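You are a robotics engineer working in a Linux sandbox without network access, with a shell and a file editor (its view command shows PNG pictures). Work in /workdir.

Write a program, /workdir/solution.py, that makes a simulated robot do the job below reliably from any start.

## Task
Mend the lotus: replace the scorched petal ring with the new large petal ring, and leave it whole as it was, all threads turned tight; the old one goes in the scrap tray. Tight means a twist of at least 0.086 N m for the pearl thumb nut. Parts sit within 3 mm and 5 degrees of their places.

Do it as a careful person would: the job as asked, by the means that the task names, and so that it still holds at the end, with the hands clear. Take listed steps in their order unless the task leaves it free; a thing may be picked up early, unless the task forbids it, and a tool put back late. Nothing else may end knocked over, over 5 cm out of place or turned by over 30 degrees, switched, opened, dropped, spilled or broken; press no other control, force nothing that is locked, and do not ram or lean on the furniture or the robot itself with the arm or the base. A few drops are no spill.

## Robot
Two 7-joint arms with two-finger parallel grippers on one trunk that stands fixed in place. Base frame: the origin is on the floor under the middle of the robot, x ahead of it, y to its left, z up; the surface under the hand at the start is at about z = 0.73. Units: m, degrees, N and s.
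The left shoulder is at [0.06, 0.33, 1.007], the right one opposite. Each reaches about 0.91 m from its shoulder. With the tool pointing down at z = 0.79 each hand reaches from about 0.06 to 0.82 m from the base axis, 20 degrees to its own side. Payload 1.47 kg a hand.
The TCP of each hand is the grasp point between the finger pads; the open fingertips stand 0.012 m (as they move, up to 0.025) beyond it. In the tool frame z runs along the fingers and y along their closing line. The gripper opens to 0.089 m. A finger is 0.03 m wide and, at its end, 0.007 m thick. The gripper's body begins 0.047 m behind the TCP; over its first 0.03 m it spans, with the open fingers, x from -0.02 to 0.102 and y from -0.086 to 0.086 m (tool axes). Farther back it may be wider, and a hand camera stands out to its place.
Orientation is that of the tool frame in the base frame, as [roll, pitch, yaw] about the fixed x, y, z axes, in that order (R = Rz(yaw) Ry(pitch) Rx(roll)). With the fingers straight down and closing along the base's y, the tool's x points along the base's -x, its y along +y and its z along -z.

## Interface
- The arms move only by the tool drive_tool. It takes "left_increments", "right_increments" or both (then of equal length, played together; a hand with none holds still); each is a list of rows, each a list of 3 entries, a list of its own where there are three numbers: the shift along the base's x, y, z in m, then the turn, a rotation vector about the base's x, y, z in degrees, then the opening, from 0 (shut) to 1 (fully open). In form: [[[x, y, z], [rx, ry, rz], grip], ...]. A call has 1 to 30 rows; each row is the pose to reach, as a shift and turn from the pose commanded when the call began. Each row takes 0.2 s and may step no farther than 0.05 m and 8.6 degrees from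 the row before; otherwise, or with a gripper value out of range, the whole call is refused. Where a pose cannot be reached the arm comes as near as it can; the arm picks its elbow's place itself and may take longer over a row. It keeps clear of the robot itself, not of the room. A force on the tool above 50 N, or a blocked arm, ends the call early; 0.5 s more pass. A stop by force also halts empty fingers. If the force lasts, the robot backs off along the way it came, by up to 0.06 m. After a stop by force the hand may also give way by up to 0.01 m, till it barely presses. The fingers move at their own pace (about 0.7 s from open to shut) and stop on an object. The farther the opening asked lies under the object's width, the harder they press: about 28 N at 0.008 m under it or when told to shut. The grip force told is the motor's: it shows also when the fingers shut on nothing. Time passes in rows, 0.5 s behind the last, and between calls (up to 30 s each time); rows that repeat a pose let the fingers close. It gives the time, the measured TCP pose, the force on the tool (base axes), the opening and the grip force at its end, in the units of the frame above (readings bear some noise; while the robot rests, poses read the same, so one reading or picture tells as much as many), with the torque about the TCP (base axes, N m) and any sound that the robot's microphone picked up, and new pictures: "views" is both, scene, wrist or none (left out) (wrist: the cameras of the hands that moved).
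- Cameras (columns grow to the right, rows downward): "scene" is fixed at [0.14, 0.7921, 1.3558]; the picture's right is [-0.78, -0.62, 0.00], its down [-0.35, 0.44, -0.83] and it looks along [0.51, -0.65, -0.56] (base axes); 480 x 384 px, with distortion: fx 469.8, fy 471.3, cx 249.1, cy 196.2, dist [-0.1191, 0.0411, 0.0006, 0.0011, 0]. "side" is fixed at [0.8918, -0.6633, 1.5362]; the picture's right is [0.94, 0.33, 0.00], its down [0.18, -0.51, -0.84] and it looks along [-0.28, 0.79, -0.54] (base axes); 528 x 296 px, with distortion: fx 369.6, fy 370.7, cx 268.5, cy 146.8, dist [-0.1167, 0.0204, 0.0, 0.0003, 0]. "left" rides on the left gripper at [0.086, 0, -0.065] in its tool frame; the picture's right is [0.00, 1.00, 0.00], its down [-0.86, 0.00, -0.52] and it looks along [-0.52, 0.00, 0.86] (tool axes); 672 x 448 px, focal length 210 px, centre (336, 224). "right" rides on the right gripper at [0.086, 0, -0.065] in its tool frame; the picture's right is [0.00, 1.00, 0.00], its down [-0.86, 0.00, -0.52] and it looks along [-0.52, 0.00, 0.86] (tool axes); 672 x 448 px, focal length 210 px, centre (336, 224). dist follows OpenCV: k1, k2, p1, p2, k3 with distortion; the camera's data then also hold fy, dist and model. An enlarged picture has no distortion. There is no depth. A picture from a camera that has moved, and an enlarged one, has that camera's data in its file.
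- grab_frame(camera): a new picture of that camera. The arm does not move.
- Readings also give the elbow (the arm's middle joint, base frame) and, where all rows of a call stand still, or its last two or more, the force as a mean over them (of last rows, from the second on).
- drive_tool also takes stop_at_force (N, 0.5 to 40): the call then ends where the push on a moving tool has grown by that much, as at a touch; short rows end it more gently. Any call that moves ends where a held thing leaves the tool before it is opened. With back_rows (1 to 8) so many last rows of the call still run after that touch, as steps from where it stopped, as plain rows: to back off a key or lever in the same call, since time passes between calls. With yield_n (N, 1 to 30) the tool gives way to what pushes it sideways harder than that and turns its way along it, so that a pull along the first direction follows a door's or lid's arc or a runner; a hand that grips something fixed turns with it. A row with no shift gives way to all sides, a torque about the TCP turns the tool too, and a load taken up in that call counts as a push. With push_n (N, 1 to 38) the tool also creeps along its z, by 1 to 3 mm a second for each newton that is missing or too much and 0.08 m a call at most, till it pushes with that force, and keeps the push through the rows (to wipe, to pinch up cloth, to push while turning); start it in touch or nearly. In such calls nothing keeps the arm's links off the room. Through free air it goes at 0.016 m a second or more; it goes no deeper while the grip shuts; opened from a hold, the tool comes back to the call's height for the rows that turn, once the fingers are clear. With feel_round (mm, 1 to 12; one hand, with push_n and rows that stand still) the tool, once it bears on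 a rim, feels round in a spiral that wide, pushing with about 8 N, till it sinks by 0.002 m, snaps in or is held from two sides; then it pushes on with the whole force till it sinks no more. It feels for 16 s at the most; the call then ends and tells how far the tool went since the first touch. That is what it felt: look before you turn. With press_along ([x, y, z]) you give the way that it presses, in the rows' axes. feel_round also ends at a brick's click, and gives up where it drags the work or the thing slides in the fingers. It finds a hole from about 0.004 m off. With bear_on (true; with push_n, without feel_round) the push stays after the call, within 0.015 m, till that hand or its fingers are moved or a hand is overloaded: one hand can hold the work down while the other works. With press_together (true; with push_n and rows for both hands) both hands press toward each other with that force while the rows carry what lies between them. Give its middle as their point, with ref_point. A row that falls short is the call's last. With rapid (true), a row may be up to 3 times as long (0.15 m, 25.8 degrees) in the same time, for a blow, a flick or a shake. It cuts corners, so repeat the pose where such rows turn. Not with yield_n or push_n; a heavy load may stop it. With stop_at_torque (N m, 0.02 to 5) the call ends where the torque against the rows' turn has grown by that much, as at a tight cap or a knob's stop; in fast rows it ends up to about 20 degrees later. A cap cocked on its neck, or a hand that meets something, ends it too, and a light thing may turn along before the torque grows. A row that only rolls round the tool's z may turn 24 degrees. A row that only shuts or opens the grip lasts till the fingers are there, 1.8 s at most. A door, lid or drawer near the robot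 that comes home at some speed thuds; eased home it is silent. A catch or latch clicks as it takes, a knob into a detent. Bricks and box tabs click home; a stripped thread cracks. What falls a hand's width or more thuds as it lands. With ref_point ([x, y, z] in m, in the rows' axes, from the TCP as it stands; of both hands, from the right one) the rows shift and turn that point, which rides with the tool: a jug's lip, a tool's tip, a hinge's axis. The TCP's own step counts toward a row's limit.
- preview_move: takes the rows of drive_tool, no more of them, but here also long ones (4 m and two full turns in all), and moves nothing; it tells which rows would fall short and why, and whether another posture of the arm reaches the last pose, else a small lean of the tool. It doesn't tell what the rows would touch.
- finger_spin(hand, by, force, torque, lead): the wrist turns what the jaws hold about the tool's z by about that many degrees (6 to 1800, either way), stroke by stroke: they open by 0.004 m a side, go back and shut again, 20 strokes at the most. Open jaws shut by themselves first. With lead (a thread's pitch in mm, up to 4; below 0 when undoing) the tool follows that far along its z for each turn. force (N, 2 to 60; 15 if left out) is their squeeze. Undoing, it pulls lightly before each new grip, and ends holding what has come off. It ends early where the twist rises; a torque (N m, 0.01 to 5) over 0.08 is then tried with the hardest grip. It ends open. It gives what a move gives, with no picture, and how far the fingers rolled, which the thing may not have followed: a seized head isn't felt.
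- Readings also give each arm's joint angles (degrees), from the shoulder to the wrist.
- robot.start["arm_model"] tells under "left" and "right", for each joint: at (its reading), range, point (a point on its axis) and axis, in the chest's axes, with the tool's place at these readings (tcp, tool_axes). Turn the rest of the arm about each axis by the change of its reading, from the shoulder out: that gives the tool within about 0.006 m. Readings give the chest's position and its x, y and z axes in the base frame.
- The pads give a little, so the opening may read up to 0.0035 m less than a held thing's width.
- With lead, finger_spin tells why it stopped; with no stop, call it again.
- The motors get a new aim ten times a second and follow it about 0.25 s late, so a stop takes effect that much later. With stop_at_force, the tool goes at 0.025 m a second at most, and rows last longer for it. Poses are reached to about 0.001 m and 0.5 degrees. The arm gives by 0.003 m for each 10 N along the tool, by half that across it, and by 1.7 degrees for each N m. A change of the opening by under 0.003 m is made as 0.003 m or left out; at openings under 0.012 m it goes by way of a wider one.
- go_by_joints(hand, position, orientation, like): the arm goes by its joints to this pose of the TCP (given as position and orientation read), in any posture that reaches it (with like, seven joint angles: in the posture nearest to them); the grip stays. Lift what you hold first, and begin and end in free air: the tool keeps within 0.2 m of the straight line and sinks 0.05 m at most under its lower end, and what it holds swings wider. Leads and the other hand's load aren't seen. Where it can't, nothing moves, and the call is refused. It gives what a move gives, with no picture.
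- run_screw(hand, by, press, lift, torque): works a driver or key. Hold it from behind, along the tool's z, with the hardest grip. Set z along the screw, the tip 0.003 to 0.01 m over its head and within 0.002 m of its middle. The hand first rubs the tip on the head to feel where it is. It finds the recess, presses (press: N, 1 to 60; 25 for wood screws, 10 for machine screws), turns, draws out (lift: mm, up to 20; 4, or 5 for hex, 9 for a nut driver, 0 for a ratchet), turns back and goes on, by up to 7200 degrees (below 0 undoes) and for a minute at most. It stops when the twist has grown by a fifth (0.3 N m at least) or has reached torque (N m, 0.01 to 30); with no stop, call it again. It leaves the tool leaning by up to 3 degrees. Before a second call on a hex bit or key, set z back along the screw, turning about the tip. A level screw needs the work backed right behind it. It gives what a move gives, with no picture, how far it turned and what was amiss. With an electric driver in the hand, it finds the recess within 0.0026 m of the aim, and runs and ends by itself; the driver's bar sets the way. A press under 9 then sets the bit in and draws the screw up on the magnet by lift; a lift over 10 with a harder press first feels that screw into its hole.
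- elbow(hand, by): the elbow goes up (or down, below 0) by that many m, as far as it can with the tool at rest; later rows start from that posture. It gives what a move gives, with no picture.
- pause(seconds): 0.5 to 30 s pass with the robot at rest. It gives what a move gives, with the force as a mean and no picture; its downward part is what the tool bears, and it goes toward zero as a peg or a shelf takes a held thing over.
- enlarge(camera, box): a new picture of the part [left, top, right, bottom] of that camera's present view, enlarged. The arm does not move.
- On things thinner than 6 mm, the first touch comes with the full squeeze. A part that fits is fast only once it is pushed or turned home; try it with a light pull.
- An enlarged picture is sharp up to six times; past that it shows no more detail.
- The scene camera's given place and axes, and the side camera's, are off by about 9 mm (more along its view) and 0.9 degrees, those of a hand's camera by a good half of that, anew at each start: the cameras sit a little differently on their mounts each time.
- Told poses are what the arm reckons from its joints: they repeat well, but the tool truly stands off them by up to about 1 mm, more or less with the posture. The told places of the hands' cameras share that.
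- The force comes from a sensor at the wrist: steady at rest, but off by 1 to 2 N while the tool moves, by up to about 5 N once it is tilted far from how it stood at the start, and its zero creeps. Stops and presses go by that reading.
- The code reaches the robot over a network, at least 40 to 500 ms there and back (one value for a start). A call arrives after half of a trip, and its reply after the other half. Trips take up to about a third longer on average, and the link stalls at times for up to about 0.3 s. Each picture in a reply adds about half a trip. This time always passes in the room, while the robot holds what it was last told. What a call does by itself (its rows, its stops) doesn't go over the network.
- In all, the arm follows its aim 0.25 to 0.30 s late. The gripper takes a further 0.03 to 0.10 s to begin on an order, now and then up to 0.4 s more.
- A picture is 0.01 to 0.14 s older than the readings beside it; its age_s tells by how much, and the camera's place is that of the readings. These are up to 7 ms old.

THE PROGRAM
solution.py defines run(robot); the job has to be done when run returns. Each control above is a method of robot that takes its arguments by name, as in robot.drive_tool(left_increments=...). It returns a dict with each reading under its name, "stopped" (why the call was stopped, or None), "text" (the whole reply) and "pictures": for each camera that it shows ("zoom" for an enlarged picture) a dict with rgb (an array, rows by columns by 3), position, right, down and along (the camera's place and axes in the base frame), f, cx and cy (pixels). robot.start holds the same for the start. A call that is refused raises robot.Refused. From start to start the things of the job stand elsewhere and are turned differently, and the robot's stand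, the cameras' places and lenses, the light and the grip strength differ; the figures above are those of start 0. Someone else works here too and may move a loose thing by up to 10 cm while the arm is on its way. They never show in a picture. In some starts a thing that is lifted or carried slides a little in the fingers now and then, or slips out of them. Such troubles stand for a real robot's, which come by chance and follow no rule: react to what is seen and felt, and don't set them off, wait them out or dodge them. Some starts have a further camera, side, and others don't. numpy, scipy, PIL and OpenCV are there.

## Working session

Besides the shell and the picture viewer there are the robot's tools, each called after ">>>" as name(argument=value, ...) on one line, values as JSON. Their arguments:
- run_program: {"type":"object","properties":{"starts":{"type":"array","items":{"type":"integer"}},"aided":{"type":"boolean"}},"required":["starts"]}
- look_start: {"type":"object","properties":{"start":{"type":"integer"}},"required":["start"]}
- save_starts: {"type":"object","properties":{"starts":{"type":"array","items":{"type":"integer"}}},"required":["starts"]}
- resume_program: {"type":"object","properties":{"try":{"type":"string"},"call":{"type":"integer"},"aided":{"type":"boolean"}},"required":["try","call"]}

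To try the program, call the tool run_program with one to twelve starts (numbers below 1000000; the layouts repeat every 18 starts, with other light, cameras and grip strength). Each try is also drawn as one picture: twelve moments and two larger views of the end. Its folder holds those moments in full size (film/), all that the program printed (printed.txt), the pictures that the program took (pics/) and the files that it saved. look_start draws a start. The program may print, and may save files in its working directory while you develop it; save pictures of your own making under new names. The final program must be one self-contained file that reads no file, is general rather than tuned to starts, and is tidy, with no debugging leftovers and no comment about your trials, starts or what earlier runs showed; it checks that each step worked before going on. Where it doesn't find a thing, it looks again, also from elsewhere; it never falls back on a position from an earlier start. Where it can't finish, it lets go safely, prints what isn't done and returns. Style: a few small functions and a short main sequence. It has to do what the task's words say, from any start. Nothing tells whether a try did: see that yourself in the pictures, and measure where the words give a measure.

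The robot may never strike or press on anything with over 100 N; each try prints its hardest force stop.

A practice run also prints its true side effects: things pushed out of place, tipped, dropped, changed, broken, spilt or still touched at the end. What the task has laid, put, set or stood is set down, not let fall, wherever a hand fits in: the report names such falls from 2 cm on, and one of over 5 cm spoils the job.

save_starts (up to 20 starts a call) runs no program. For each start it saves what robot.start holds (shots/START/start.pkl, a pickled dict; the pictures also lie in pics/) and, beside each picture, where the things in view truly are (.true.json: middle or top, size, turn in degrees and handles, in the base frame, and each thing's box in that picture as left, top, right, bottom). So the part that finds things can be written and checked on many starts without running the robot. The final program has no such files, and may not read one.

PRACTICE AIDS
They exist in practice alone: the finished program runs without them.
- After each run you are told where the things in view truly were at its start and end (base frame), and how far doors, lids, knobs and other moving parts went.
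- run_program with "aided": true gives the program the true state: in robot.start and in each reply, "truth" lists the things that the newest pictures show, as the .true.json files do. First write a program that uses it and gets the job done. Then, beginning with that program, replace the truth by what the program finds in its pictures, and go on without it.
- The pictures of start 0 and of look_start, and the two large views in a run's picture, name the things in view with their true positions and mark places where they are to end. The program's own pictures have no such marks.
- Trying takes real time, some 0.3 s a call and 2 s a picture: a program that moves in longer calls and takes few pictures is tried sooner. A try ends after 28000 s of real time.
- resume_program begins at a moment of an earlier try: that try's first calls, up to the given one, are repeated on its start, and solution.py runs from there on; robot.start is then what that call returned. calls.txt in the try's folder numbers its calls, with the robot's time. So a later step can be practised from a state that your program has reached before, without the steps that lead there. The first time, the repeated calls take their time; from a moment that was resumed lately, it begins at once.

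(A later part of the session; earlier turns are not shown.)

```bash
cd /workdir && cat build.sh && wc -l c_*.py x_drop.py && cat c_job.py
```

```text
#!/bin/sh
cd /workdir; cat c_vis.py c_map.py c_job.py > core.py
case "$1" in final) cp core.py solution.py;; *) cat core.py c_dev.py $1 > solution.py;; esac
python -c "import solution" && wc -l core.py
   83 c_dev.py
  689 c_job.py
   74 c_map.py
  369 c_vis.py
   37 x_drop.py
 1252 total


# ---------------------------------------------------------------- the hand and its camera

OPEN = 0.0887
LOW_LEAN, HIGH_LEAN = -60, 20


def down(yaw, lean=0.0):
    """The hand pointing down; a positive lean lowers its camera's side."""
    return about('z', yaw) * about('y', 180 - lean)


def heading(at):
    return np.degrees(np.arctan2(at[1] - SHOULDER[1], at[0] - SHOULDER[0]))


def twist(pose):
    """The hand's yaw from the arm's heading; the wrist allows 15 to 345 degrees."""
    return (pose.yaw - heading(pose.at)) % 360


def overhead(x, y, z, twisted=35):
    at = np.array([x, y, z])
    return Pose(at, down(heading(at) + twisted))


def within_reach(pose):
    """The pose, drawn toward the shoulder if the wrist would be too far from it."""
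    wrist = pose.place(-0.247 * UP) - SHOULDER
    beyond = np.hypot(*wrist[:2]) - 0.076 - np.sqrt(max(0, 0.632 ** 2 - wrist[2] ** 2))
    return pose.shifted(-unit(wrist * LEVEL) * max(0, beyond))


def route(start, end, step):
    """Poses a row apart that lead from one pose to another, turning the wrist the way that it can go."""
    swing = twist(end) + heading(end.at) - twist(start) - heading(start.at)
    tip = (about('z', -swing) * end.turn * start.turn.inv()).as_rotvec(degrees=True)
    count = int(np.linalg.norm(end.at - start.at) / step + (abs(swing) + np.linalg.norm(tip)) / 8) + 1
    return [within_reach(Pose(start.at + share * (end.at - start.at),
                              about('z', share * swing) * Rotation.from_rotvec(share * tip, degrees=True) * start.turn))
            for share in np.arange(1, count + 1) / count]


def finger_length(opening):
    return np.interp(opening / MM, [0, 19, 28, 38, 48, 58, 70, 89], [24.6, 25.3, 25, 24.3, 23.3, 21.8, 18.8, 12.5]) * MM


def hand_points(opening):
    """Points on the fingertips, fingers, body, camera and wrist, in the tool's frame."""
    half, tip = opening / 2 / MM, finger_length(opening) / MM
    ribs = [[(15, half, tip - 2), (15, half + 8, tip - 2), (15, half + 15, 0), (20, half + 45, -30), (40, 55, -55)],
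            [(-15, half, tip - 2), (-15, half + 8, tip - 2), (-15, half + 15, 0), (-20, half + 45, -30), (-40, 55, -55)],
            [(40, 18, -47), (105, 18, -47), (105, 18, -90)],
            [(-45, 45, -100), (-45, 45, -280)], [(45, 45, -100), (45, 45, -280)]]
    points = np.concatenate([np.r_[rib, resample(rib, 15)] for rib in ribs]) * MM
    return np.r_[points, points * [1, -1, 1]]


class Hand:
    """A hand, with the part that it holds (load) and that part's pose in the tool's frame (hold)."""

    def __init__(self, robot, side):
        self.robot, self.side, self.load, self.hold = robot, side, None, None
        self.last = {}      # where things were last held or seen
        self.adopt(robot.start)

    def adopt(self, reply):
        self.reply = reply
        self.aim, self.opening = self.pose, min(OPEN, self.read('grip_width'))

    def read(self, name):
        return np.array(self.reply[f'{self.side}_{name}'], float)

    @property
    def pose(self):
        return Pose(self.read('position'), Rotation.from_euler('xyz', self.read('orientation'), degrees=True))

    @property
    def force(self):
        return self.read('ft_force')

    def holds(self, part):
        return self.read('finger_force') > 8 and abs(self.read('grip_width') - part.width) < 5 * MM

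    def play(self, rows, trust=0.0, **options):
        """Play rows of shift, turn and opening, and tell whether they ran out; trust weighs the pose read then."""
        increments = [[shift.tolist(), turn.tolist(), float(min(1, opening / OPEN))] for shift, turn, opening in rows]
        self.reply = self.robot.drive_tool(**{f'{self.side}_increments': increments}, views='none', **options)
        shift, turn, self.opening = rows[-1]
        aim = self.aim.nudged(np.r_[shift / MM, turn])
        error = np.r_[(self.pose.at - aim.at) / MM, (self.pose.turn * aim.turn.inv()).as_rotvec(degrees=True)]
        arrived = not self.reply['stopped'] and np.linalg.norm(error[:3]) < 6 and np.linalg.norm(error[3:]) < 6
        self.aim = aim.nudged(error * trust) if arrived else self.pose
        if self.load:
            self.last[self.load] = self.pose * self.hold
            if not self.holds(self.load):
                part, self.load = self.load, None
                raise Slipped(f'the {part.name} slipped out of the fingers')
        return arrived

    def go(self, *stops, step=0.035, trust=0.3, **options):
        """Move through some poses, and tell whether the last was reached."""
        poses = [pose for start, end in zip((self.aim,) + stops, stops) for pose in route(start, end, step)]
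        return all(self.play([(pose.at - self.aim.at, (pose.turn * self.aim.turn.inv()).as_rotvec(degrees=True), self.opening)
                              for pose in poses[first:first + 21]], trust, **options)
                   for first in range(0, len(poses), 21))

    def move(self, *stops):
        if not self.go(*stops):
            raise Unfinished('the hand was held up on its way')

    def shift(self, by, **options):
        return self.go(self.aim.shifted(by), trust=0, **options)

    def grip(self, opening):
        if abs(opening - self.opening) > MM:
            self.play([(NONE, NONE, opening)] * 2)

    def release(self):
        part, self.load = self.load, None
        self.grip(part.width + 0.012)


class Camera:
    """The camera on a hand."""

    def __init__(self, hand):
        self.hand, self.correction = hand, Pose(NONE, UNTURNED)
        self.lens = View(hand.reply['pictures'][hand.side], self.correction)
        self.lens.camera = hand.pose.inv() * self.lens.camera

    def wide(self):
        nearest = self.hand.pose.place(np.array([0.035, 0, 0.04] if self.hand.load else [0.02, 0, 0.026]))
        return View(self.hand.robot.grab_frame(camera=self.hand.side)['pictures'][self.hand.side], self.correction, nearest)

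    def close(self, point, radius):
        """An enlarged view of what lies round a point."""
        point = self.hand.pose.inv().place(point)
        half = int(np.clip(self.lens.scale(point) * radius / MM, 38, 220)) // 2 * np.array([3, 2])
        middle = np.clip(self.lens.project(point), half, self.lens.size - half).astype(int)
        reply = self.hand.robot.enlarge(camera=self.hand.side, box=np.r_[middle - half, middle + half].tolist())
        return View(reply['pictures']['zoom'], self.correction)

    def calibrate(self):
        """Find how the camera sits on its mount from where it shows the fingers; tell whether that worked."""
        self.hand.grip(0.04)
        tool = self.hand.pose
        view = self.close(tool.at, 0.033)
        guesses = [tool.shifted(view.camera.turn.apply(np.array(offset) * MM))
                   for offset in product((-8, 0, 8), (-8, 0, 8), range(-20, 21, 3))]
        score, seen = fit(view, fingers_shape(self.hand.read('grip_width')), guesses, 0.006, [9, 9, 9, 1, 1, 1])
        if score > 0.6:
            self.correction = view.camera.inv() * tool * seen.inv() * view.camera
            self.lens.camera = self.lens.camera * self.correction
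        return score > 0.6


# ---------------------------------------------------------------- getting about

CARRY = TABLE + 0.19
NUT_FOOT = TABLE + 0.11
STEM_TIP = NUT_FOOT + 0.008
OVER_LOTUS = NUT_FOOT + 0.053
LOTUS_OUTLINE = [(0.05, 0.045), (0.03, 0.1), (0.01, 0.13)]      # radius and height
LOOKOUTS = [overhead(0.52, 0.2, 1.08, 22), overhead(0.64, 0.17, 1.04, 22), overhead(0.38, 0.12, 1.0),
            overhead(0.6, 0.1, 0.98, 180), overhead(0.55, -0.05, 1.0), overhead(0.52, 0.33, 1.0)]


class Bench:
    """The working hand, its camera, and what is known of the things on the table."""

    def __init__(self, robot):
        self.hand = Hand(robot, 'left')
        self.camera, self.table = Camera(self.hand), Table()
        self.stem = None        # the tight nut's foot
        self.seats = {}         # where the parts belong on the stem
        self.last = self.hand.last
        self.strokes = 0        # that it took to get the nut off
        self.tight = False


def awkwardness(pose):
    """A penalty for a pose that the arm reaches badly or not at all."""
    lean, turned = 180 - pose.tilt, twist(pose)
    wrist = abs(turned - 35 - 1.4 * max(0, lean - 20)) * (0.1 if lean < 25 else 1) + 1000 * (abs(turned - 180) > 165)
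    return wrist + 4 * apart(within_reach(pose).at, pose.at) / MM


def roomiest(bench, options, opening, ignored, radius):
    """Of (penalty, pose) options, the pose that best keeps the hand clear of all but the thing at a place."""
    table, outline_points = bench.table, hand_points(opening)
    to_things, ranked = table.to_things(ignored, radius), []
    for penalty, pose in options:
        lift = max(0, TABLE + 0.002 - pose.place(outline_points)[:, 2].min())
        pose = pose.shifted(UP * lift)
        points = pose.place(outline_points)
        height = points[:, 2] - TABLE
        gap = np.min([np.maximum(table.under(to_things, points), 0.5 * (height - 0.026)), table.under(table.to_tall, points)]
                     + [np.maximum(apart(points, bench.stem) - r, height - h) for r, h in LOTUS_OUTLINE], 0) / MM
        crowding = 2 * max(0, 20 - gap.min()) + 10 * np.maximum(0, 6 - gap).sum()
        ranked.append((penalty + 4 * lift / MM + awkwardness(pose) + crowding, pose))
    return min(ranked, key=lambda option: option[0])[1]


def travel(bench, goal):
    """Go to a pose above all things, and turn the wrist at the end of the way that has more room."""
    start = bench.hand.aim
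    height = OVER_LOTUS if apart(start.at, goal.at) < 0.01 and not bench.hand.load else CARRY
    ends = [within_reach(pose.raised_to(max(height, pose.at[2]))) for pose in (start, goal)]
    roomy = max(ends, key=lambda pose: bench.table.under(bench.table.to_tall, pose.at)).at
    turning = [Pose(roomy, about('z', heading(roomy) - heading(pose.at)) * pose.turn) for pose in ends]
    stops = [ends[0], *turning, ends[1], goal]
    bench.hand.move(*[stop for before, stop in zip([start] + stops, stops)
                      if stop is goal or not np.allclose((before.inv() * stop).place(np.eye(3)), np.eye(3), atol=MM)])


def vantage(bench, at):
    """A pose that points the hand, and with it the camera, at a place on the table."""
    options = [(lean, Pose(at * LEVEL + UP * TABLE, down(yaw, lean)) * Pose(UP * (TABLE - CARRY) / np.cos(np.radians(lean)), UNTURNED))
               for yaw in range(0, 360, 15) for lean in (0, 10, 20, 30)]
    return roomiest(bench, options, bench.hand.opening, at, 0)


def survey(bench, pose):
    """Bring the map up to date from a pose."""
    travel(bench, pose)
    view = bench.camera.wide()
    bench.table.update(view)
    return view


# ---------------------------------------------------------------- finding things

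ON_STEM, ON_TABLE, IN_HAND = [2, 2, 1, 1.5, 1.5, 5], [3, 3, 1.5, 2, 2, 5], [3, 3, 4, 5, 5, 5]
LOOK_ALIKES = {NUT: POD, POD: NUT, NEW: OLD, OLD: NEW}


def recognise(bench, thing, guesses, reach, spread):
    """Look closely for a thing near some poses; give its pose if its outline and colour are there."""
    view = bench.camera.close(guesses[0].place(UP * 0.01), thing.radius + reach + 0.01)
    if thing is TRAY:
        rough = [pose for _, pose in slide(view, thing.shape, guesses, reach, 1.0, 0.3)[:3]]
        return next((pose for score, pose in (rough and slide(view, thing.shape, rough, 3 * MM, 1.0, 0.3)) if score > 0.6), None)
    score, pose = fit(view, thing.shape, guesses, reach, spread)
    if score < (0.2 if thing is OLD else 0.45):
        return None
    colour = sample(colours(view.rgb), view.project(pose.place(thing.shape.skin[None, ::20]))).mean((0, 1))
    own, other = (np.linalg.norm((colour - bench.table.colour - one.colour) / [0.15, 0.45, 1.2])
                  for one in (thing, LOOK_ALIKES.get(thing, thing)))
    return pose if own <= min(2, other) else None


def find(bench, thing):
    """Look for a thing on the table: where it was last, and then from several lookouts."""
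    last = [bench.last[thing].at * LEVEL + UP * TABLE] if thing in bench.last else []
    turns = standing(thing) + ([] if thing is TRAY else toppled(thing))
    for lookout in [vantage(bench, place) for place in last] + LOOKOUTS:
        view = survey(bench, lookout)
        for place in last + bench.table.likely(view, thing.colour, thing.radius, 0.01, *last):
            pose = recognise(bench, thing, [resting(thing, place, turn) for turn in turns], 0.008 + thing.radius / 2, ON_TABLE)
            if pose:
                bench.last[thing] = pose
                return pose
    raise Unfinished(f'the {thing.name} is not to be seen')


def look_at_stem(bench, part):
    """The pose of a part if it is on the stem, whether seated or caught higher up."""
    bench.hand.grip(max(0.04, part.width + 0.012))
    heights = np.arange(NUT_FOOT + part.seat, STEM_TIP + MM, 0.003)
    for twisted, tried, spread in ((35, heights[:1], ON_STEM), (35, heights, IN_HAND), (95, heights, IN_HAND)):
        travel(bench, overhead(*bench.stem[:2], OVER_LOTUS, twisted))
        guesses = [Pose(bench.stem, turn).raised_to(height) for height in tried for turn in standing(part)]
        pose = recognise(bench, part, guesses, 0.005, spread)
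        if pose and is_on_stem(bench, pose):
            return pose


def is_on_stem(bench, pose):
    return apart(pose.at, bench.stem) < 0.005 and pose.at[2] > TABLE + 0.04


def whereabouts(bench, part):
    last = bench.last.get(part)
    pose = look_at_stem(bench, part) if last and apart(last.at, bench.stem) < 0.05 else None
    bench.last[part] = pose or find(bench, part)
    return bench.last[part]


def inspect(bench, parts):
    """The poses of the lotus's parts, from the nut down, each as far as those above it leave it in sight."""
    bench.hand.grip(0.06)
    travel(bench, overhead(*bench.stem[:2], OVER_LOTUS))
    view, poses, cover = bench.camera.close(bench.stem - UP * 0.015, 0.042), {}, np.zeros((0, 3))
    for part in parts:
        foot = (poses[NUT].at if poses else bench.stem) * LEVEL + UP * (NUT_FOOT + part.seat)
        covered = part.shape._replace(skin=np.r_[part.shape.skin, cover - foot], normals=np.r_[part.shape.normals, 0 * cover])
        score, poses[part] = fit(view, covered, [Pose(foot, turn) for turn in standing(part)], 0.002 if poses else 0.012, ON_STEM)
        if score < 0.3:
            raise Unfinished(f'the {part.name} is not to be seen on the lotus')
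        cover = np.r_[cover, poses[part].place(part.shape.skin)]
    return poses


def find_lotus(bench, top):
    """Find the lotus by its golden crown and its top part, and note how all its parts sit."""
< truncated lines 319-341 >
...5])
    if axis[2] > 0.8:
        point, pad = pose.place(UP * (part.bite + 0.006)), [0, 0, finger_length(part.width) - 0.006]
    else:
        point, pad = pose.place(UP * part.belt), [-0.002, 0, finger_length(part.width) - 0.004]
        point[2] = max(point[2], TABLE + 0.008)
    for yaw, lean in product(yaws, leans):
        turn = down(yaw, lean)
        x, y, z = turn.inv().apply(axis)
        upright = np.degrees(np.arctan2(-x, -z))
        left_over = abs(upright - np.clip(upright, LOW_LEAN, HIGH_LEAN))
        yield abs(lean) + 3 * left_over + 50 * abs(y), Pose(point - turn.apply(pad), turn)


def ease(hand, zero):
    """Give way to a push from the side."""
    for _ in range(4):
        side = (hand.force - zero) * LEVEL
        if np.linalg.norm(side) > 1.8:
            hand.shift(side * 0.18 * MM)


def close_on(hand, part, pose, grasp):
    """Go down to a grasp with care and grip; give the force that the free hand read there."""
    if not hand.go(grasp, step=0.005, stop_at_force=4) and hand.pose.at[2] > grasp.at[2] + 1.5 * MM:
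        raise Unfinished(f'the fingers met something on the way to the {part.name}')
    zero = hand.force
    hand.grip(part.width - 0.003)
    if not hand.holds(part):
        raise Unfinished(f'the fingers missed the {part.name}')
    hold = hand.pose.inv() * pose
    hand.load, hand.hold = part, hold.shifted(np.array([0, -hold.place(UP * part.belt)[1], 0]))
    return zero


def take_off(bench, part, pose):
    """Take a part off the stem."""
    hand = bench.hand
    grasp = min((grasp for _, grasp in grasps(part, Pose(pose.at, about('z', pose.yaw)), [0])), key=awkwardness)
    hand.grip(part.width + 0.012)
    hand.move(grasp.raised_to(hand.aim.at[2]))
    zero = close_on(hand, part, pose, grasp)
    ease(hand, zero)
    if part is NUT:
        unscrew(bench, zero)
    if not hand.shift(UP * (STEM_TIP + 0.003 - (hand.aim * hand.hold).at[2]), step=0.005, stop_at_force=10):
        hand.release()
        raise Unfinished(f'the {part.name} sticks on the stem')


def pick_up(bench, part, pose):
    """Take a part from the table, after a last look from just above it."""
    hand, opening, leans = bench.hand, part.width + 0.014, range(-HIGH_LEAN, HIGH_LEAN + 1, 5)
    survey(bench, vantage(bench, pose.at))
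    grasp = roomiest(bench, grasps(part, pose, leans), opening, pose.place(UP * 0.01), 1.2 * part.radius + 0.012)
    hand.grip(opening)
    travel(bench, grasp.shifted(UP * 0.03))
    spins = [0] if part is NUT else [-4, 0, 4]
    seen = recognise(bench, part, [Pose(pose.at + UP * rise, about('z', spin) * pose.turn)
                                   for rise in (0, 0.002, 0.004) for spin in spins], 0.008, ON_TABLE)
    if not seen:
        raise Unfinished(f'the {part.name} is no longer where it was')
    grasp = min((option for _, option in grasps(part, seen, leans)), key=lambda option: (option.turn * grasp.turn.inv()).magnitude())
    grasp = grasp.shifted(UP * max(0, seen.place(part.shape.skin)[:, 2].min() + 0.002 - grasp.place(hand_points(opening))[:, 2].min()))
    if apart(within_reach(grasp).at, grasp.at) > 0.003:
        raise Unfinished(f'the {part.name} lies out of reach')
    hand.move(grasp.raised_to(hand.aim.at[2]))
    close_on(hand, part, seen, grasp)
    hand.move(hand.aim.shifted(UP * 0.012))


def take(bench, part, pose):
    (take_off if is_on_stem(bench, pose) else pick_up)(bench, part, pose)


def set_down(bench, spot, ignored=0.0):
    """Set the held part down on a spot, as upright as the hand can turn it, and let go once it rests there."""
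    hand, part = bench.hand, bench.hand.load
    lying = [resting(part, spot, down(0, lean) * hand.hold.turn) for lean in range(LOW_LEAN, HIGH_LEAN + 1, 5)]
    options = [(3 * pose.tilt, Pose(spot, about('z', yaw)) * pose.shifted(-spot) * hand.hold.inv())
               for pose in sorted(lying, key=lambda pose: pose.tilt)[:7] for yaw in range(0, 360, 15)]
    goal = roomiest(bench, options, part.width + 0.012, spot, ignored)
    travel(bench, goal.shifted(UP * 0.012))
    if hand.go(goal.shifted(-UP * 0.012), step=0.002, stop_at_force=2) or hand.pose.at[2] > goal.at[2] + 0.009:
        raise Unfinished(f'the {part.name} did not come to rest where it should')
    hand.release()
    hand.move(hand.aim.shifted(UP * 0.02))


def free_spot(bench):
    """A bare place near the lotus, on the robot's side of it."""
    table = bench.table
    from_stem, room = apart(table.cells, bench.stem), distance_to(table.kind != BARE)
    cost = (from_stem + 10 * np.maximum(0, 0.07 - room) + 10 * np.maximum(0, 0.135 - from_stem)
            + 3 * np.maximum(0, abs(apart(table.cells, SHOULDER) - 0.47) - 0.12) + 2 * np.maximum(0, 0.2 - table.to_tall)
            + np.maximum(0, table.cells[..., 0] - bench.stem[0] + 0.06))
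    return table.cells[np.unravel_index(cost.argmin(), cost.shape)]


def park(bench):
    survey(bench, vantage(bench, free_spot(bench)))
    set_down(bench, free_spot(bench))


def over_stem(bench):
    """Hold the part upright just over the stem's tip, turned as it belongs; give the force that the free hand reads."""
    hand, part = bench.hand, bench.hand.load

    def hover():
        feet = [Pose(bench.stem, about('z', bench.seats[part].yaw + spin)).raised_to(STEM_TIP + 0.007)
                for spin in np.arange(0, 360, 10 if part is NUT else part.period)]
        return min((foot * hand.hold.inv() for foot in feet), key=awkwardness)

    travel(bench, hover().shifted(UP * 0.005))
    held = hand.pose * hand.hold
    seen = recognise(bench, part, [held.shifted(UP * rise * MM) for rise in (0, -2.5, -5, 2.5)], 0.006, IN_HAND)
    if not seen or seen.tilt > 12:
        raise Unfinished(f'the {part.name} sits askew in the fingers')
    hand.hold = hand.pose.inv() * (seen if seen.tilt > 3 else Pose(seen.at, about('z', seen.yaw)))
    if part is NUT and 180 - hover().tilt > 5:
        raise Unfinished(f'the {part.name} sits askew in the fingers')
    hand.move(hover())
    return hand.force


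def feel_down(hand, depth, zero):
    """Lower the held part over the stem's tip, giving way sideways, and searching round where it is blocked."""
    start = hand.aim.at
    search = (polar(1 + turn // 360, turn, 0) * MM for turn in range(0, 6000, 137))
    for _ in range(40):
        push, left = hand.force - zero, hand.aim.at[2] - start[2] + depth
        side, sideways = push * LEVEL, np.hypot(*push[:2])
        if push[2] > 2:
            hand.shift(UP * 2.5 * MM)
            hand.shift(unit(side) * 0.6 * MM if sideways > 0.7 else (start + next(search) - hand.aim.at) * LEVEL)
        elif left < 0.1 * MM and sideways < 1.5:
            return
        else:
            hand.shift(side * 0.18 * MM * (sideways > 0.8) - UP * np.clip(left, 0, 2 * MM) * (sideways < 2))
    raise Unfinished(f'the {hand.load.name} does not go onto the stem')


def put_on(bench):
    """Slide the held part down the stem until it rests on what is below."""
    hand, part = bench.hand, bench.hand.load
    zero = over_stem(bench)
    seat = hand.aim.at[2] - (hand.aim * hand.hold).at[2] + NUT_FOOT + part.seat
    hand.shift(-UP * 0.004)
    feel_down(hand, 0.014, zero)
    if hand.go(hand.aim.raised_to(seat + 0.003), step=0.004, trust=0, stop_at_force=4):
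        hand.go(hand.aim.raised_to(seat - 0.004), step=0.001, trust=0, stop_at_force=2)
    hand.release()
    hand.move(hand.aim.raised_to(OVER_LOTUS))


# ---------------------------------------------------------------- the nut

PITCH = 0.0008
WOUND, UNWOUND = 25, 325        # the wrist's twist at the ends of a stroke
TIGHT = 0.13                    # N m, half as much again as the task asks


def stroke(hand, to, axis, lead=PITCH, **options):
    """Roll the hand about an upright axis to some twist, following a thread."""
    swing, arm = to - twist(hand.aim), hand.aim.at - axis
    rows = [(about('z', angle).apply(arm) - arm + UP * lead * angle / 360, UP * angle, hand.opening)
            for angle in np.linspace(0, swing, int(abs(swing) / 23) + 2)[1:]]
    return hand.play(rows, **options)


def regrip(bench, to):
    """Take the nut anew, with the wrist wound back to some twist."""
    hand = bench.hand
    hand.load = None
    hand.grip(NUT.width + 0.009)
    hand.shift((bench.stem - hand.aim.at) * LEVEL)
    stroke(hand, to, bench.stem, lead=0)
    hand.grip(NUT.width - 0.009)
    if not hand.holds(NUT):
        raise Unfinished(f'the fingers missed the {NUT.name}')
    hand.load, hand.hold = NUT, hand.hold.shifted(-hand.hold.at * LEVEL)


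def is_threaded(hand, zero):
    """Pull lightly on the held nut, and tell whether the thread holds it."""
    ease(hand, zero)
    start = hand.aim
    for _ in range(4):
        hand.shift(UP * 1.5 * MM)
        if (hand.force - zero)[2] < -3.5:
            hand.go(start, trust=0)
            return True
    return False


def unscrew(bench, zero):
    hand, bench.tight = bench.hand, False
    for count in range(1, 16):
        regrip(bench, WOUND)
        stroke(hand, UNWOUND, hand.aim.at)
        if not is_threaded(hand, zero):
            bench.strokes = bench.strokes or count
            return
    hand.release()
    raise Unfinished(f'the {NUT.name} does not come off')


def start_thread(bench):
    """Rest the held nut on the stem, turn it back and then forward, and tell whether the thread has taken it."""
    hand = bench.hand
    zero = over_stem(bench)
    hand.shift(-UP * 0.004)
    for _ in range(14):
        push = hand.force - zero
        if push[2] < 2:
            hand.shift(push * LEVEL * 0.15 * MM * (np.hypot(*push[:2]) > 0.8) - UP * MM)
    for to, lead in ((UNWOUND, 0), (WOUND, PITCH)):
        stroke(hand, to, (hand.aim * hand.hold).at, lead)
    return is_threaded(hand, zero)


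def screw_on(bench):
    hand = bench.hand
    if not any(start_thread(bench) for _ in range(3)):
        raise Unfinished(f'the {NUT.name} does not take to the thread')
    for _ in range(bench.strokes - 3):
        regrip(bench, UNWOUND)
        if not stroke(hand, WOUND, hand.aim.at, stop_at_torque=0.06):
            break
    hand.load = None
    for _ in range(4):
        if not bench.tight:
            hand.adopt(hand.robot.finger_spin(hand=hand.side, by=1100, force=20, lead=PITCH / MM, torque=TIGHT))
            bench.tight = 'rose to the torque' in str(hand.reply['stopped'])
    hand.grip(NUT.width + 0.014)
    hand.move(hand.aim.raised_to(OVER_LOTUS))


# ---------------------------------------------------------------- the job

UPPER_PARTS = (NUT, POD, CROWN, SMALL, SILVER)
REBUILT = (NEW, SILVER, SMALL, CROWN, POD, NUT)


def is_seated(bench, part, pose):
    seat = bench.seats[part]
    placed = is_on_stem(bench, pose) and abs(pose.at[2] - seat.at[2]) < 0.002 and pose.tilt < 3.5
    return placed and (bench.tight if part is NUT else abs(wrapped(pose.yaw - seat.yaw, part.period)) < 2.5)


def clear(bench, part):
    """A step toward having a part stand on the table, away from the lotus; True once it does."""
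    pose = whereabouts(bench, part)
    around = bench.table.under(bench.table.kind, pose.at + polar(part.radius + 0.02, range(0, 360, 20), 0))
    if pose.tilt < 15 and apart(pose.at, bench.stem) > 0.1 and np.mean(around > TAKEN) > 0.7:
        return True
    take(bench, part, pose)
    park(bench)


def scrap(bench, part):
    """A step toward having a part lie in the scrap tray; True once it does."""
    tray, pose = find(bench, TRAY), whereabouts(bench, part)
    if abs(tray.inv().place(pose.at)[:2]).max() < 0.025 and pose.place(UP * 0.01)[2] < TABLE + 0.02:
        return True
    take(bench, part, pose)
    if pose.tilt > 35:
        return park(bench)
    tray = find(bench, TRAY)
    set_down(bench, tray.at + UP * 0.004, ignored=0.085)


def mount(bench, part):
    """A step toward having a part seated on the lotus; True once it is."""
    pose = whereabouts(bench, part)
    if is_seated(bench, part, pose):
        return True
    try:
        take(bench, part, pose)
        (park if pose.tilt > 35 else screw_on if part is NUT else put_on)(bench)
    except Slipped as trouble:
        print(f'{trouble}; it may have moved the part below')
        recover(bench, part)
        insist(clear, bench, part)
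        if part is not REBUILT[0]:
            insist(mount, bench, REBUILT[REBUILT.index(part) - 1])


def recover(bench, part):
    """After a mishap: note where the part may be, and free the hand."""
    hand = bench.hand
    if hand.load:
        park(bench)
    elif hand.hold:
        hand.grip(max(hand.opening, part.width + 0.012))
    hand.go(hand.aim.raised_to(max(CARRY, hand.aim.at[2])))


def insist(step, bench, part):
    """Repeat a step until it finds its goal reached."""
    trouble = 'it did not work'
    for _ in range(10):
        try:
            if bench.hand.load:
                park(bench)
            if step(bench, part):
                return
        except Unfinished as mishap:
            trouble = mishap
            print(f'{trouble}; trying again')
            if not bench.hand.load:
                recover(bench, part)
    raise Unfinished(f'could not {step.__name__.replace("_", " ")} the {part.name}: {trouble}')


def get_ready(bench, robot):
    """Move the idle hand aside, and bring the working one over the table with its camera calibrated."""
    idle, hand = Hand(robot, 'right'), bench.hand
    way = np.array([0.38, -0.32, 1.1]) - idle.aim.at
    idle.play([(way * share, UP * -45 * share, OPEN) for share in np.linspace(0, 1, 21)[1:]])
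    hand.adopt(robot.go_by_joints(hand=hand.side, position=LOOKOUTS[0].at.tolist(), like=[17, -5, 0, 100, 0, 85, -155],
                                  orientation=LOOKOUTS[0].turn.as_euler('xyz', degrees=True).tolist()))
    for lookout in LOOKOUTS:
        travel(bench, lookout)
        if bench.camera.calibrate():
            return
    raise Unfinished('the camera does not show the fingers clearly')


def check_lotus(bench):
    for part, pose in inspect(bench, UPPER_PARTS).items():
        if not is_seated(bench, part, pose):
            raise Unfinished(f'the {part.name} does not sit as it did')


def withdraw(bench):
    """Leave nothing in the hand, and the hand clear of all things."""
    try:
        if bench.hand.load:
            park(bench)
        travel(bench, LOOKOUTS[0])
    except (Unfinished, bench.hand.robot.Refused) as trouble:
        print(f'the hand could not be cleared: {trouble}')


def run(robot):
    bench = Bench(robot)
    try:
        get_ready(bench, robot)
        insist(find_lotus, bench, NUT)
        for part in UPPER_PARTS:
            insist(clear, bench, part)
        insist(scrap, bench, OLD)
        for part in REBUILT:
            insist(mount, bench, part)
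        check_lotus(bench)
        print('The lotus is mended, and the scorched ring lies in the scrap tray.')
    except (Unfinished, robot.Refused) as trouble:
        print(f'The lotus is not mended: {trouble}')
    withdraw(bench)
```

```bash
cd /workdir && cat c_vis.py
```

```text
"""Mend the lotus: swap its scorched petal ring for the new one, with the left hand and its camera."""
from collections import namedtuple
from dataclasses import dataclass
from itertools import product

import cv2
import numpy as np
from scipy.interpolate import PchipInterpolator
from scipy.spatial.transform import Rotation

MM = 0.001
UP, LEVEL, NONE = np.array([[0.0, 0, 1], [1, 1, 0], [0, 0, 0]])
UNTURNED = Rotation.identity()
SHOULDER = np.array([0.06, 0.33, 1.007])


class Unfinished(Exception):
    """A step could not be done."""


class Slipped(Unfinished):
    """A part has left the fingers."""


# ---------------------------------------------------------------- geometry

@dataclass(frozen=True, eq=False)
class Pose:
    at: np.ndarray
    turn: Rotation

    def __mul__(self, other):
        return Pose(self.place(other.at), self.turn * other.turn)

    def inv(self):
        return Pose(-self.turn.inv().apply(self.at), self.turn.inv())

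    def place(self, points):
        return points @ self.turn.as_matrix().T + self.at

    def shifted(self, by):
        return Pose(self.at + by, self.turn)

    def raised_to(self, height):
        return Pose(self.at * LEVEL + UP * height, self.turn)

    def nudged(self, step):
        """The pose shifted (mm) and turned (degrees) by six numbers."""
        return Pose(self.at + step[:3] * MM, Rotation.from_rotvec(step[3:], degrees=True) * self.turn)

    @property
    def tilt(self):
        return np.degrees(np.arccos(np.clip(self.turn.apply(UP)[2], -1, 1)))

    @property
    def yaw(self):
        x, y, _ = self.turn.apply([0, 1, 0])
        return np.degrees(np.arctan2(-x, y))


def about(axis, degrees):
    return Rotation.from_euler(axis, degrees, degrees=True)


def unit(vectors):
    return vectors / (np.linalg.norm(vectors, axis=-1, keepdims=True) + 1e-12)


def apart(a, b):
    """The level distance between points."""
    return np.linalg.norm(a[..., :2] - b[..., :2], axis=-1)


def wrapped(angle, period):
    return (angle + period / 2) % period - period / 2


# ---------------------------------------------------------------- shapes (mm, from the middle of the foot)

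Shape = namedtuple('Shape', 'skin normals lines tangents facing dark')


def polar(r, angle, h):
    r, angle, h = np.broadcast_arrays(r, np.radians(angle), h)
    return np.stack([r * np.cos(angle), r * np.sin(angle), h], -1)


def resample(points, step):
    points = np.array(points, float)
    way = np.r_[0, np.cumsum(np.linalg.norm(np.diff(points, axis=0), axis=1))]
    count = max(2, round(way[-1] / step))
    return np.stack([np.interp((np.arange(count) + 0.5) / count * way[-1], way, c) for c in points.T], -1)


def surface(grid):
    normals = unit(np.cross(np.gradient(grid, axis=1), np.gradient(grid, axis=0)))
    return grid.reshape(-1, 3), normals.reshape(-1, 3)


def lathe(profile, step=0.45, centre=0.0):
    r, h = resample(profile, step).T[:, :, None]
    return surface(polar(r, np.linspace(0, 360, int(2 * np.pi * r.max() / step)), h) + centre)


def ball(radius, centre):
    return lathe(polar(radius, np.linspace(-60, 88, 20), 0)[:, :2], 0.3, centre)


def line(points, facing=0.0, dark=False):
    return points, unit(np.gradient(points, axis=0)), np.broadcast_to(facing, points.shape), np.full(len(points), dark)


def edge(points, step=0.5):
    return line(resample(points, step))


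def circle(r, h, centre=0.0):
    return edge(polar(r, np.arange(0, 361, 3), h) + centre)


def shape(skins, lines):
    """Skins give contours and hide what lies behind them; lines are edges or dark marks."""
    skin, normals = [np.concatenate(c) for c in zip(*skins)] or np.zeros((2, 0, 3))
    points, *rest = [np.concatenate(c) for c in zip(*lines)]
    return Shape(skin * MM, normals, points * MM, *rest)


def hub():
    return ([lathe([(3.3, 0), (7.6, 0), (7.6, 9), (4.3, 9), (3.3, 8.2), (3.3, 0)])],
            [circle(r, h) for r in (7.6, 4.3) for h in (0, 9)])


def ring_shape(radius):
    skins, lines = hub()
    flare = PchipInterpolator([0.9, 1.5, 3.5, 6.5, 10, 14, 19], [0, 0.177, 0.482, 0.714, 0.883, 0.973, 1])

    def wall(angle, across, h, inset=0.0):
        slope = flare(h, 1) * (radius - 7.5)
        outward = unit(polar(1, angle + 22.5 * across, -slope))
        r = 7.5 + (radius - 7.5) * flare(h) * (1 - 0.055 * across ** 2)
        return polar(r, angle + 22.5 * across, h) - inset * outward, outward

    across, along = np.linspace(-1, 1, int(radius * 1.8) | 1), np.linspace(0, 1, int(radius * 2.8)) ** 1.5
    rim = np.interp(abs(across), [0, 0.25, 0.5, 0.75, 1], [19.5, 17.75, 16.55, 14.95, 12.55])
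    for angle in range(0, 360, 45):
        skins.append(surface(wall(angle, across, 0.9 + (rim - 0.9) * along[:, None])[0]))
        lines.append(line(wall(angle, across, rim)[0]))
        for side, (inset, sign) in product((-1, 0, 1), ((0, 1), (0.7, -1))):
            h = 1.3 + (15.3 if side else 16.1) * along[::2]
            vein, outward = wall(angle, side * np.interp(h, [0, 12, 17], [0.544, 0.53, 0.272]), h, inset)
            lines.append(line(vein, sign * outward, dark=True))
    return shape(skins, lines)


def crown_shape():
    skins, lines = hub()
    path = resample([(7.3, 0, 1.2), (9.5, 0, 2.25), (12.25, 0, 5.8), (13.65, 0, 16.3)], 0.5)
    outward = np.cross([0, 1, 0], unit(np.gradient(path, axis=0)))
    turn = np.linspace(0, 2 * np.pi, 13)[:, None]
    rib = path[:, None] + 0.76 * (outward[:, None] * np.cos(turn) + np.sin(turn) * [0, 1, 0])
    for angle in range(0, 360, 15):
        skins += [surface(rib @ about('z', angle).as_matrix().T), ball(1.36, polar(13.65, angle, 17.3))]
    return shape(skins, lines)


def pod_shape():
    profile = [(3.45, 0), (8.25, 0), (8.25, 7.8), (10.35, 7.8), (10.35, 18), (3.45, 18), (3.45, 0)]
    seeds = [circle(1.04, 18, polar(8.95, angle, 0)) for angle in range(0, 360, 36)]
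    return shape([lathe(profile)], [circle(*corner) for corner in profile[:-1]] + seeds)


def nut_shape():
    profile = [(2.6, 0), (6.95, 0), (6.95, 3.2), (9.3, 3.2), (9.3, 12.65), (4, 12.65)]
    return shape([lathe(profile), ball(6.26, UP * 16.2)], [circle(*profile[k]) for k in (1, 3, 4)])


def tray_shape():
    angles = np.arange(0.5, 362, 3)
    corners = polar(40.5 * np.sqrt(2), angles // 90 * 90 + 45, 0)
    return shape([], [edge(corners + polar(12, angles, 23.5), 1.5)])


def fingers_shape(opening):
    """The straight edges of both fingers in the tool's frame."""
    edges = np.array([
        [(11.5, 0.4, 22.8), (-11.5, 0.4, 22.8)], [(11, 0.4, -15.05), (-11, 0.4, -15.05)],
        [(14.9, 0.4, 20), (14.9, 0.4, -11)], [(-14.9, 0.4, 20), (-14.9, 0.4, -11)],
        [(15, 7.88, 21), (15, 7.88, 7)], [(14.7, 3.3, 23.35), (14.7, 7.3, 23.35)], [(8, 14.5, 8), (8, 14.5, -8)]])
    return shape([], [edge((ends + [0, opening / MM / 2, 0]) * [1, side, 1]) for ends in edges for side in (-1, 1)])


@dataclass(frozen=True, eq=False)
class Thing:
    name: str
    shape: Shape
    radius: float
    period: float           # it looks the same after this turn
    colour: tuple           # greenness, warmth and lightness beside the table's
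    seat: float = 0.0       # height of its foot on the stem, from the tight nut's foot
    width: float = 0.0      # between the fingers
    bite: float = 0.0       # height of the fingertips over its foot
    belt: float = 0.0       # height of its widest band
    flat: float = 0.0       # turn of the hand that gives each finger two petals


GOLD, COPPER = (0.17, 1.0, -0.4), (-0.18, 1.15, -0.45)
NUT = Thing('pearl thumb nut', nut_shape(), 0.0095, 360, (0.05, 0.6, 0.1), 0.0, 0.0186, 0.0025, 0.008)
POD = Thing('seed pod', pod_shape(), 0.0104, 36, (0.25, 0.03, -0.2), -0.018, 0.020, 0.0105, 0.013)
CROWN = Thing('stamen crown', crown_shape(), 0.015, 15, GOLD, -0.027, 0.0283, 0.0115, 0.013)
SMALL = Thing('small petal ring', ring_shape(18.75), 0.019, 45, COPPER, -0.036, 0.0352, 0.0115, 0.016, 22.5)
SILVER = Thing('silver petal ring', ring_shape(23.85), 0.024, 45, (-0.13, 0.1, 0.2), -0.045, 0.0448, 0.0115, 0.016, 22.5)
NEW = Thing('new petal ring', ring_shape(28.9), 0.029, 45, COPPER, -0.054, 0.0544, 0.008, 0.016, 22.5)
OLD = Thing('scorched petal ring', NEW.shape, 0.029, 45, (-0.17, 0.17, -1.15), -0.054, 0.0544, 0.008, 0.016, 22.5)
TRAY = Thing('scrap tray', tray_shape(), 0.055, 90, (-0.13, 0.12, 0.1))


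# ---------------------------------------------------------------- fitting shapes to pictures

class View:
    """A picture with its camera; the hand fills its rows from the horizon on."""

    def __init__(self, picture, correction, nearest=NONE):
        self.rgb, self.f = picture['rgb'], picture['f']
        self.size = np.array(self.rgb.shape[1::-1])
        self.centre = np.array([picture['cx'], picture['cy']]) - 0.5
        axes = np.array([picture['right'], picture['down'], picture['along']]).T
        self.camera = Pose(np.array(picture['position'], float), Rotation.from_matrix(axes)) * correction
        self.tone = cv2.GaussianBlur(np.sqrt(self.rgb.astype(np.float32) + 4), (0, 0), 1.0)
        self.horizon = self.project(nearest)[1]

    def project(self, points):
        seen = (points - self.camera.at) @ self.camera.turn.as_matrix()
        return self.centre + self.f * seen[..., :2] / np.maximum(seen[..., 2:], MM)

    def scale(self, point):
        """Pixels to the millimetre at a point."""
        return self.f * MM / max(0.03, self.camera.inv().place(point)[2])

    def meet(self, pixel, height):
        ray = self.camera.turn.apply(np.r_[(pixel - self.centre) / self.f, 1])
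        return self.camera.at + ray * (height - self.camera.at[2]) / ray[2]

    def shows(self, pixels):
        return ((pixels > 2) & (pixels < self.size - 3)).all(-1)


def sample(image, pixels):
    return cv2.remap(image, pixels.astype(np.float32), None, cv2.INTER_LINEAR, borderMode=cv2.BORDER_REPLICATE)


def unhidden(eye, points, skin):
    """Which points the skin leaves in sight, by a coarse depth picture."""
    if not len(skin):
        return np.ones(len(points), bool)
    rays = np.r_[points, skin] - eye
    depth = np.linalg.norm(rays, axis=1)
    sideways = np.linalg.svd(eye[None])[2][1:]
    cells = (rays @ sideways.T * (np.linalg.norm(eye) / depth / (0.6 * MM))[:, None] // 1).astype(int)
    cells -= cells.min(0) - 3
    nearest = np.full(cells.max(0) + 4, 9, np.float32)
    np.minimum.at(nearest, tuple(cells[len(points):].T), depth[len(points):].astype(np.float32))
    nearest = cv2.dilate(cv2.erode(nearest, np.ones((3, 3))), np.ones((5, 5)))
    return depth[:len(points)] < nearest[tuple(cells[:len(points)].T)] + 1.2 * MM


def outline(view, shape, pose):
    """What a view shows of a shape: points on it, their pixels, the normals there, and which are dark marks."""
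    eye = pose.inv().place(view.camera.at)
    slant = np.einsum('ij,ij->i', unit(eye - shape.skin), shape.normals)
    limb = np.flatnonzero(slant[:-1] * slant[1:] < 0)
    limb += abs(slant[limb + 1]) < abs(slant[limb])
    limb = limb[abs(slant[limb]) < 0.3]
    front = np.sum(unit(eye - shape.lines) * shape.facing, 1) >= 0.2 * shape.dark
    points = np.r_[shape.skin[limb], shape.lines[front]]
    tangents = np.r_[unit(np.cross(eye - shape.skin[limb], shape.normals[limb])), shape.tangents[front]]
    dark = np.r_[np.zeros(len(limb), bool), shape.dark[front]]
    keep = unhidden(eye, points, shape.skin)
    pixels = view.project(pose.place(points[keep]))
    along = unit(view.project(pose.place(points[keep] + tangents[keep] * 0.1 * MM)) - pixels)
    return points[keep], pixels, along[:, ::-1] * [-1, 1], dark[keep]


def grain(view, shrink, faint):
    """The direction of the picture's edges as a doubled angle, weighted by how clear they are."""
    tone = cv2.resize(view.tone, None, fx=shrink, fy=shrink, interpolation=cv2.INTER_AREA)
    gx, gy = cv2.Scharr(tone, -1, 1, 0) / 32, cv2.Scharr(tone, -1, 0, 1) / 32
    xx, yy, xy = (cv2.GaussianBlur(a.sum(2), (0, 0), 0.7) for a in (gx * gx, gy * gy, gx * gy))
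    return np.dstack([xx - yy, 2 * xy]) / (xx + yy + faint)[..., None]


def slide(view, shape, poses, reach, cell=0.5, faint=0.03):
    """Slide each pose over the picture to where its outline lies best; give (score, pose), best first."""
    scale = view.scale(poses[0].at)
    shrink = min(1.0, 1 / (scale * cell))
    n = int(reach / MM * scale * shrink) + 1
    field = np.pad(grain(view, shrink, faint), [(2 * n, 2 * n), (2 * n, 2 * n), (0, 0)])
    found = []
    for pose in poses:
        _, pixels, normals, _ = outline(view, shape, pose)
        cells = np.round((pixels + 0.5) * shrink - 0.5).astype(int) + n
        inside = ((cells >= 0) & (cells < np.array(field.shape[1::-1]) - 2 * n)).all(1)
        if inside.mean() > 0.5:
            low, high = cells[inside].min(0), cells[inside].max(0) + 1
            x, y = normals[inside].T
            stamp = np.zeros((*(high - low)[::-1], 2), np.float32)
            np.add.at(stamp, tuple((cells[inside] - low).T[::-1]), np.c_[x * x - y * y, 2 * x * y] / len(cells))
            window = field[low[1]:high[1] + 2 * n, low[0]:high[0] + 2 * n]
            _, score, _, spot = cv2.minMaxLoc(cv2.matchTemplate(window, stamp, cv2.TM_CCORR))
            at = view.meet(view.project(pose.at) + (np.array(spot) - n) / shrink, pose.at[2])
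            found.append((score, Pose(at, pose.turn)))
    return sorted(found, key=lambda match: -match[0])


def nearest_edges(view, pixels, normals, dark, reach):
    """How far along its normal the next clear edge or dark mark lies from each pixel, and how clear it is."""
    steps = np.arange(-reach - 2, reach + 2.1, 0.5)
    cut = sample(view.tone, pixels[:, None] + normals[:, None] * steps[:, None])
    slope = np.linalg.norm(cut[:, 5:-3] - cut[:, 3:-5], axis=2)
    dip = np.maximum(0, (cut[:, 8:] + cut[:, :-8] - 2 * cut[:, 4:-4]).mean(2))
    clear, steps = np.where(dark[:, None], dip / 2, slope), steps[4:-4]
    peaks = clear[:, 1:-1] * (clear[:, 1:-1] >= np.maximum(clear[:, 2:], clear[:, :-2]))
    rows, k = np.arange(len(pixels)), np.argmax(np.sqrt(peaks) * np.exp(-(steps[1:-1] / reach) ** 2), 1)
    a, b, c = (clear[rows, k + d] for d in range(3))
    offset = steps[k + 1] + np.clip(0.25 * (a - c) / (a - 2 * b + c - 1e-9), -0.25, 0.25)
    return offset, view.shows(pixels) * peaks[rows, k] ** 2 / (peaks[rows, k] ** 2 + 0.03)


def refine(view, shape, pose, spread):
    """Pull a pose onto the edges; spread says how far (mm, degrees) it may be off. Gives (score, pose)."""
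    step, prior = np.zeros(6), 1 / np.square(spread)
    scale = view.scale(pose.at)
    for reach in (1.2, 1.0, 0.8, 0.6, 0.45, 0.3, 0.3):
        points, pixels, normals, dark = outline(view, shape, pose.nudged(step))
        gaps, clear = nearest_edges(view, pixels, normals, dark, max(2, round(reach * scale)))
        shifts = [view.project(pose.nudged(step + 0.1 * way).place(points)) - pixels for way in np.eye(6)]
        effect, gaps, change = np.sum(np.array(shifts) * normals, 2).T * 10 / scale, gaps / scale, np.zeros(6)
        for _ in range(4):
            weighted = effect.T * 10 * clear / (1 + ((gaps - effect @ change) / (reach / 3)) ** 2) ** 2
            change = np.linalg.solve(weighted @ effect + np.diag(prior), weighted @ gaps - prior * step)
        step += change
    return np.mean(clear * np.exp(-((gaps - effect @ change) / 0.17) ** 2)), pose.nudged(step)


def fit(view, shape, poses, reach, spread):
    """The best (score, pose) of a shape near any of some guesses."""
    rough = [pose for _, pose in slide(view, shape, poses, reach)[:5]]
    closer = slide(view, shape, rough, 2 * MM)[:4] if rough else []
    return max([refine(view, shape, pose, spread) for _, pose in closer], key=lambda match: match[0], default=(0, None))


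def resting(thing, at, turn):
    """The pose of a thing that rests, turned so, on a level surface with its middle over a point."""
    middle = turn.apply(UP * 0.01) * LEVEL
    return Pose(at - middle - UP * min(turn.apply(thing.shape.skin)[:, 2], default=0), turn)


def standing(thing, tilt=0):
    """The turns that an upright or upturned thing may have."""
    step = min(10, 0.08 / thing.radius + 1) if thing.period < 360 else 360
    return [about('z', yaw) * about('y', tilt) for yaw in np.arange(0, thing.period, step)]


def toppled(thing):
    """The turns that a fallen part may have."""
    if thing.flat:
        return standing(thing, 180)
    rolls = (0, 5, 10) if thing is CROWN else (0,)
    return standing(thing, 180) + [about('z', yaw) * about('y', tilt) * about('z', roll)
                                   for yaw in range(0, 360, 8) for tilt in (80, 92, 106, 122) for roll in rolls]
```

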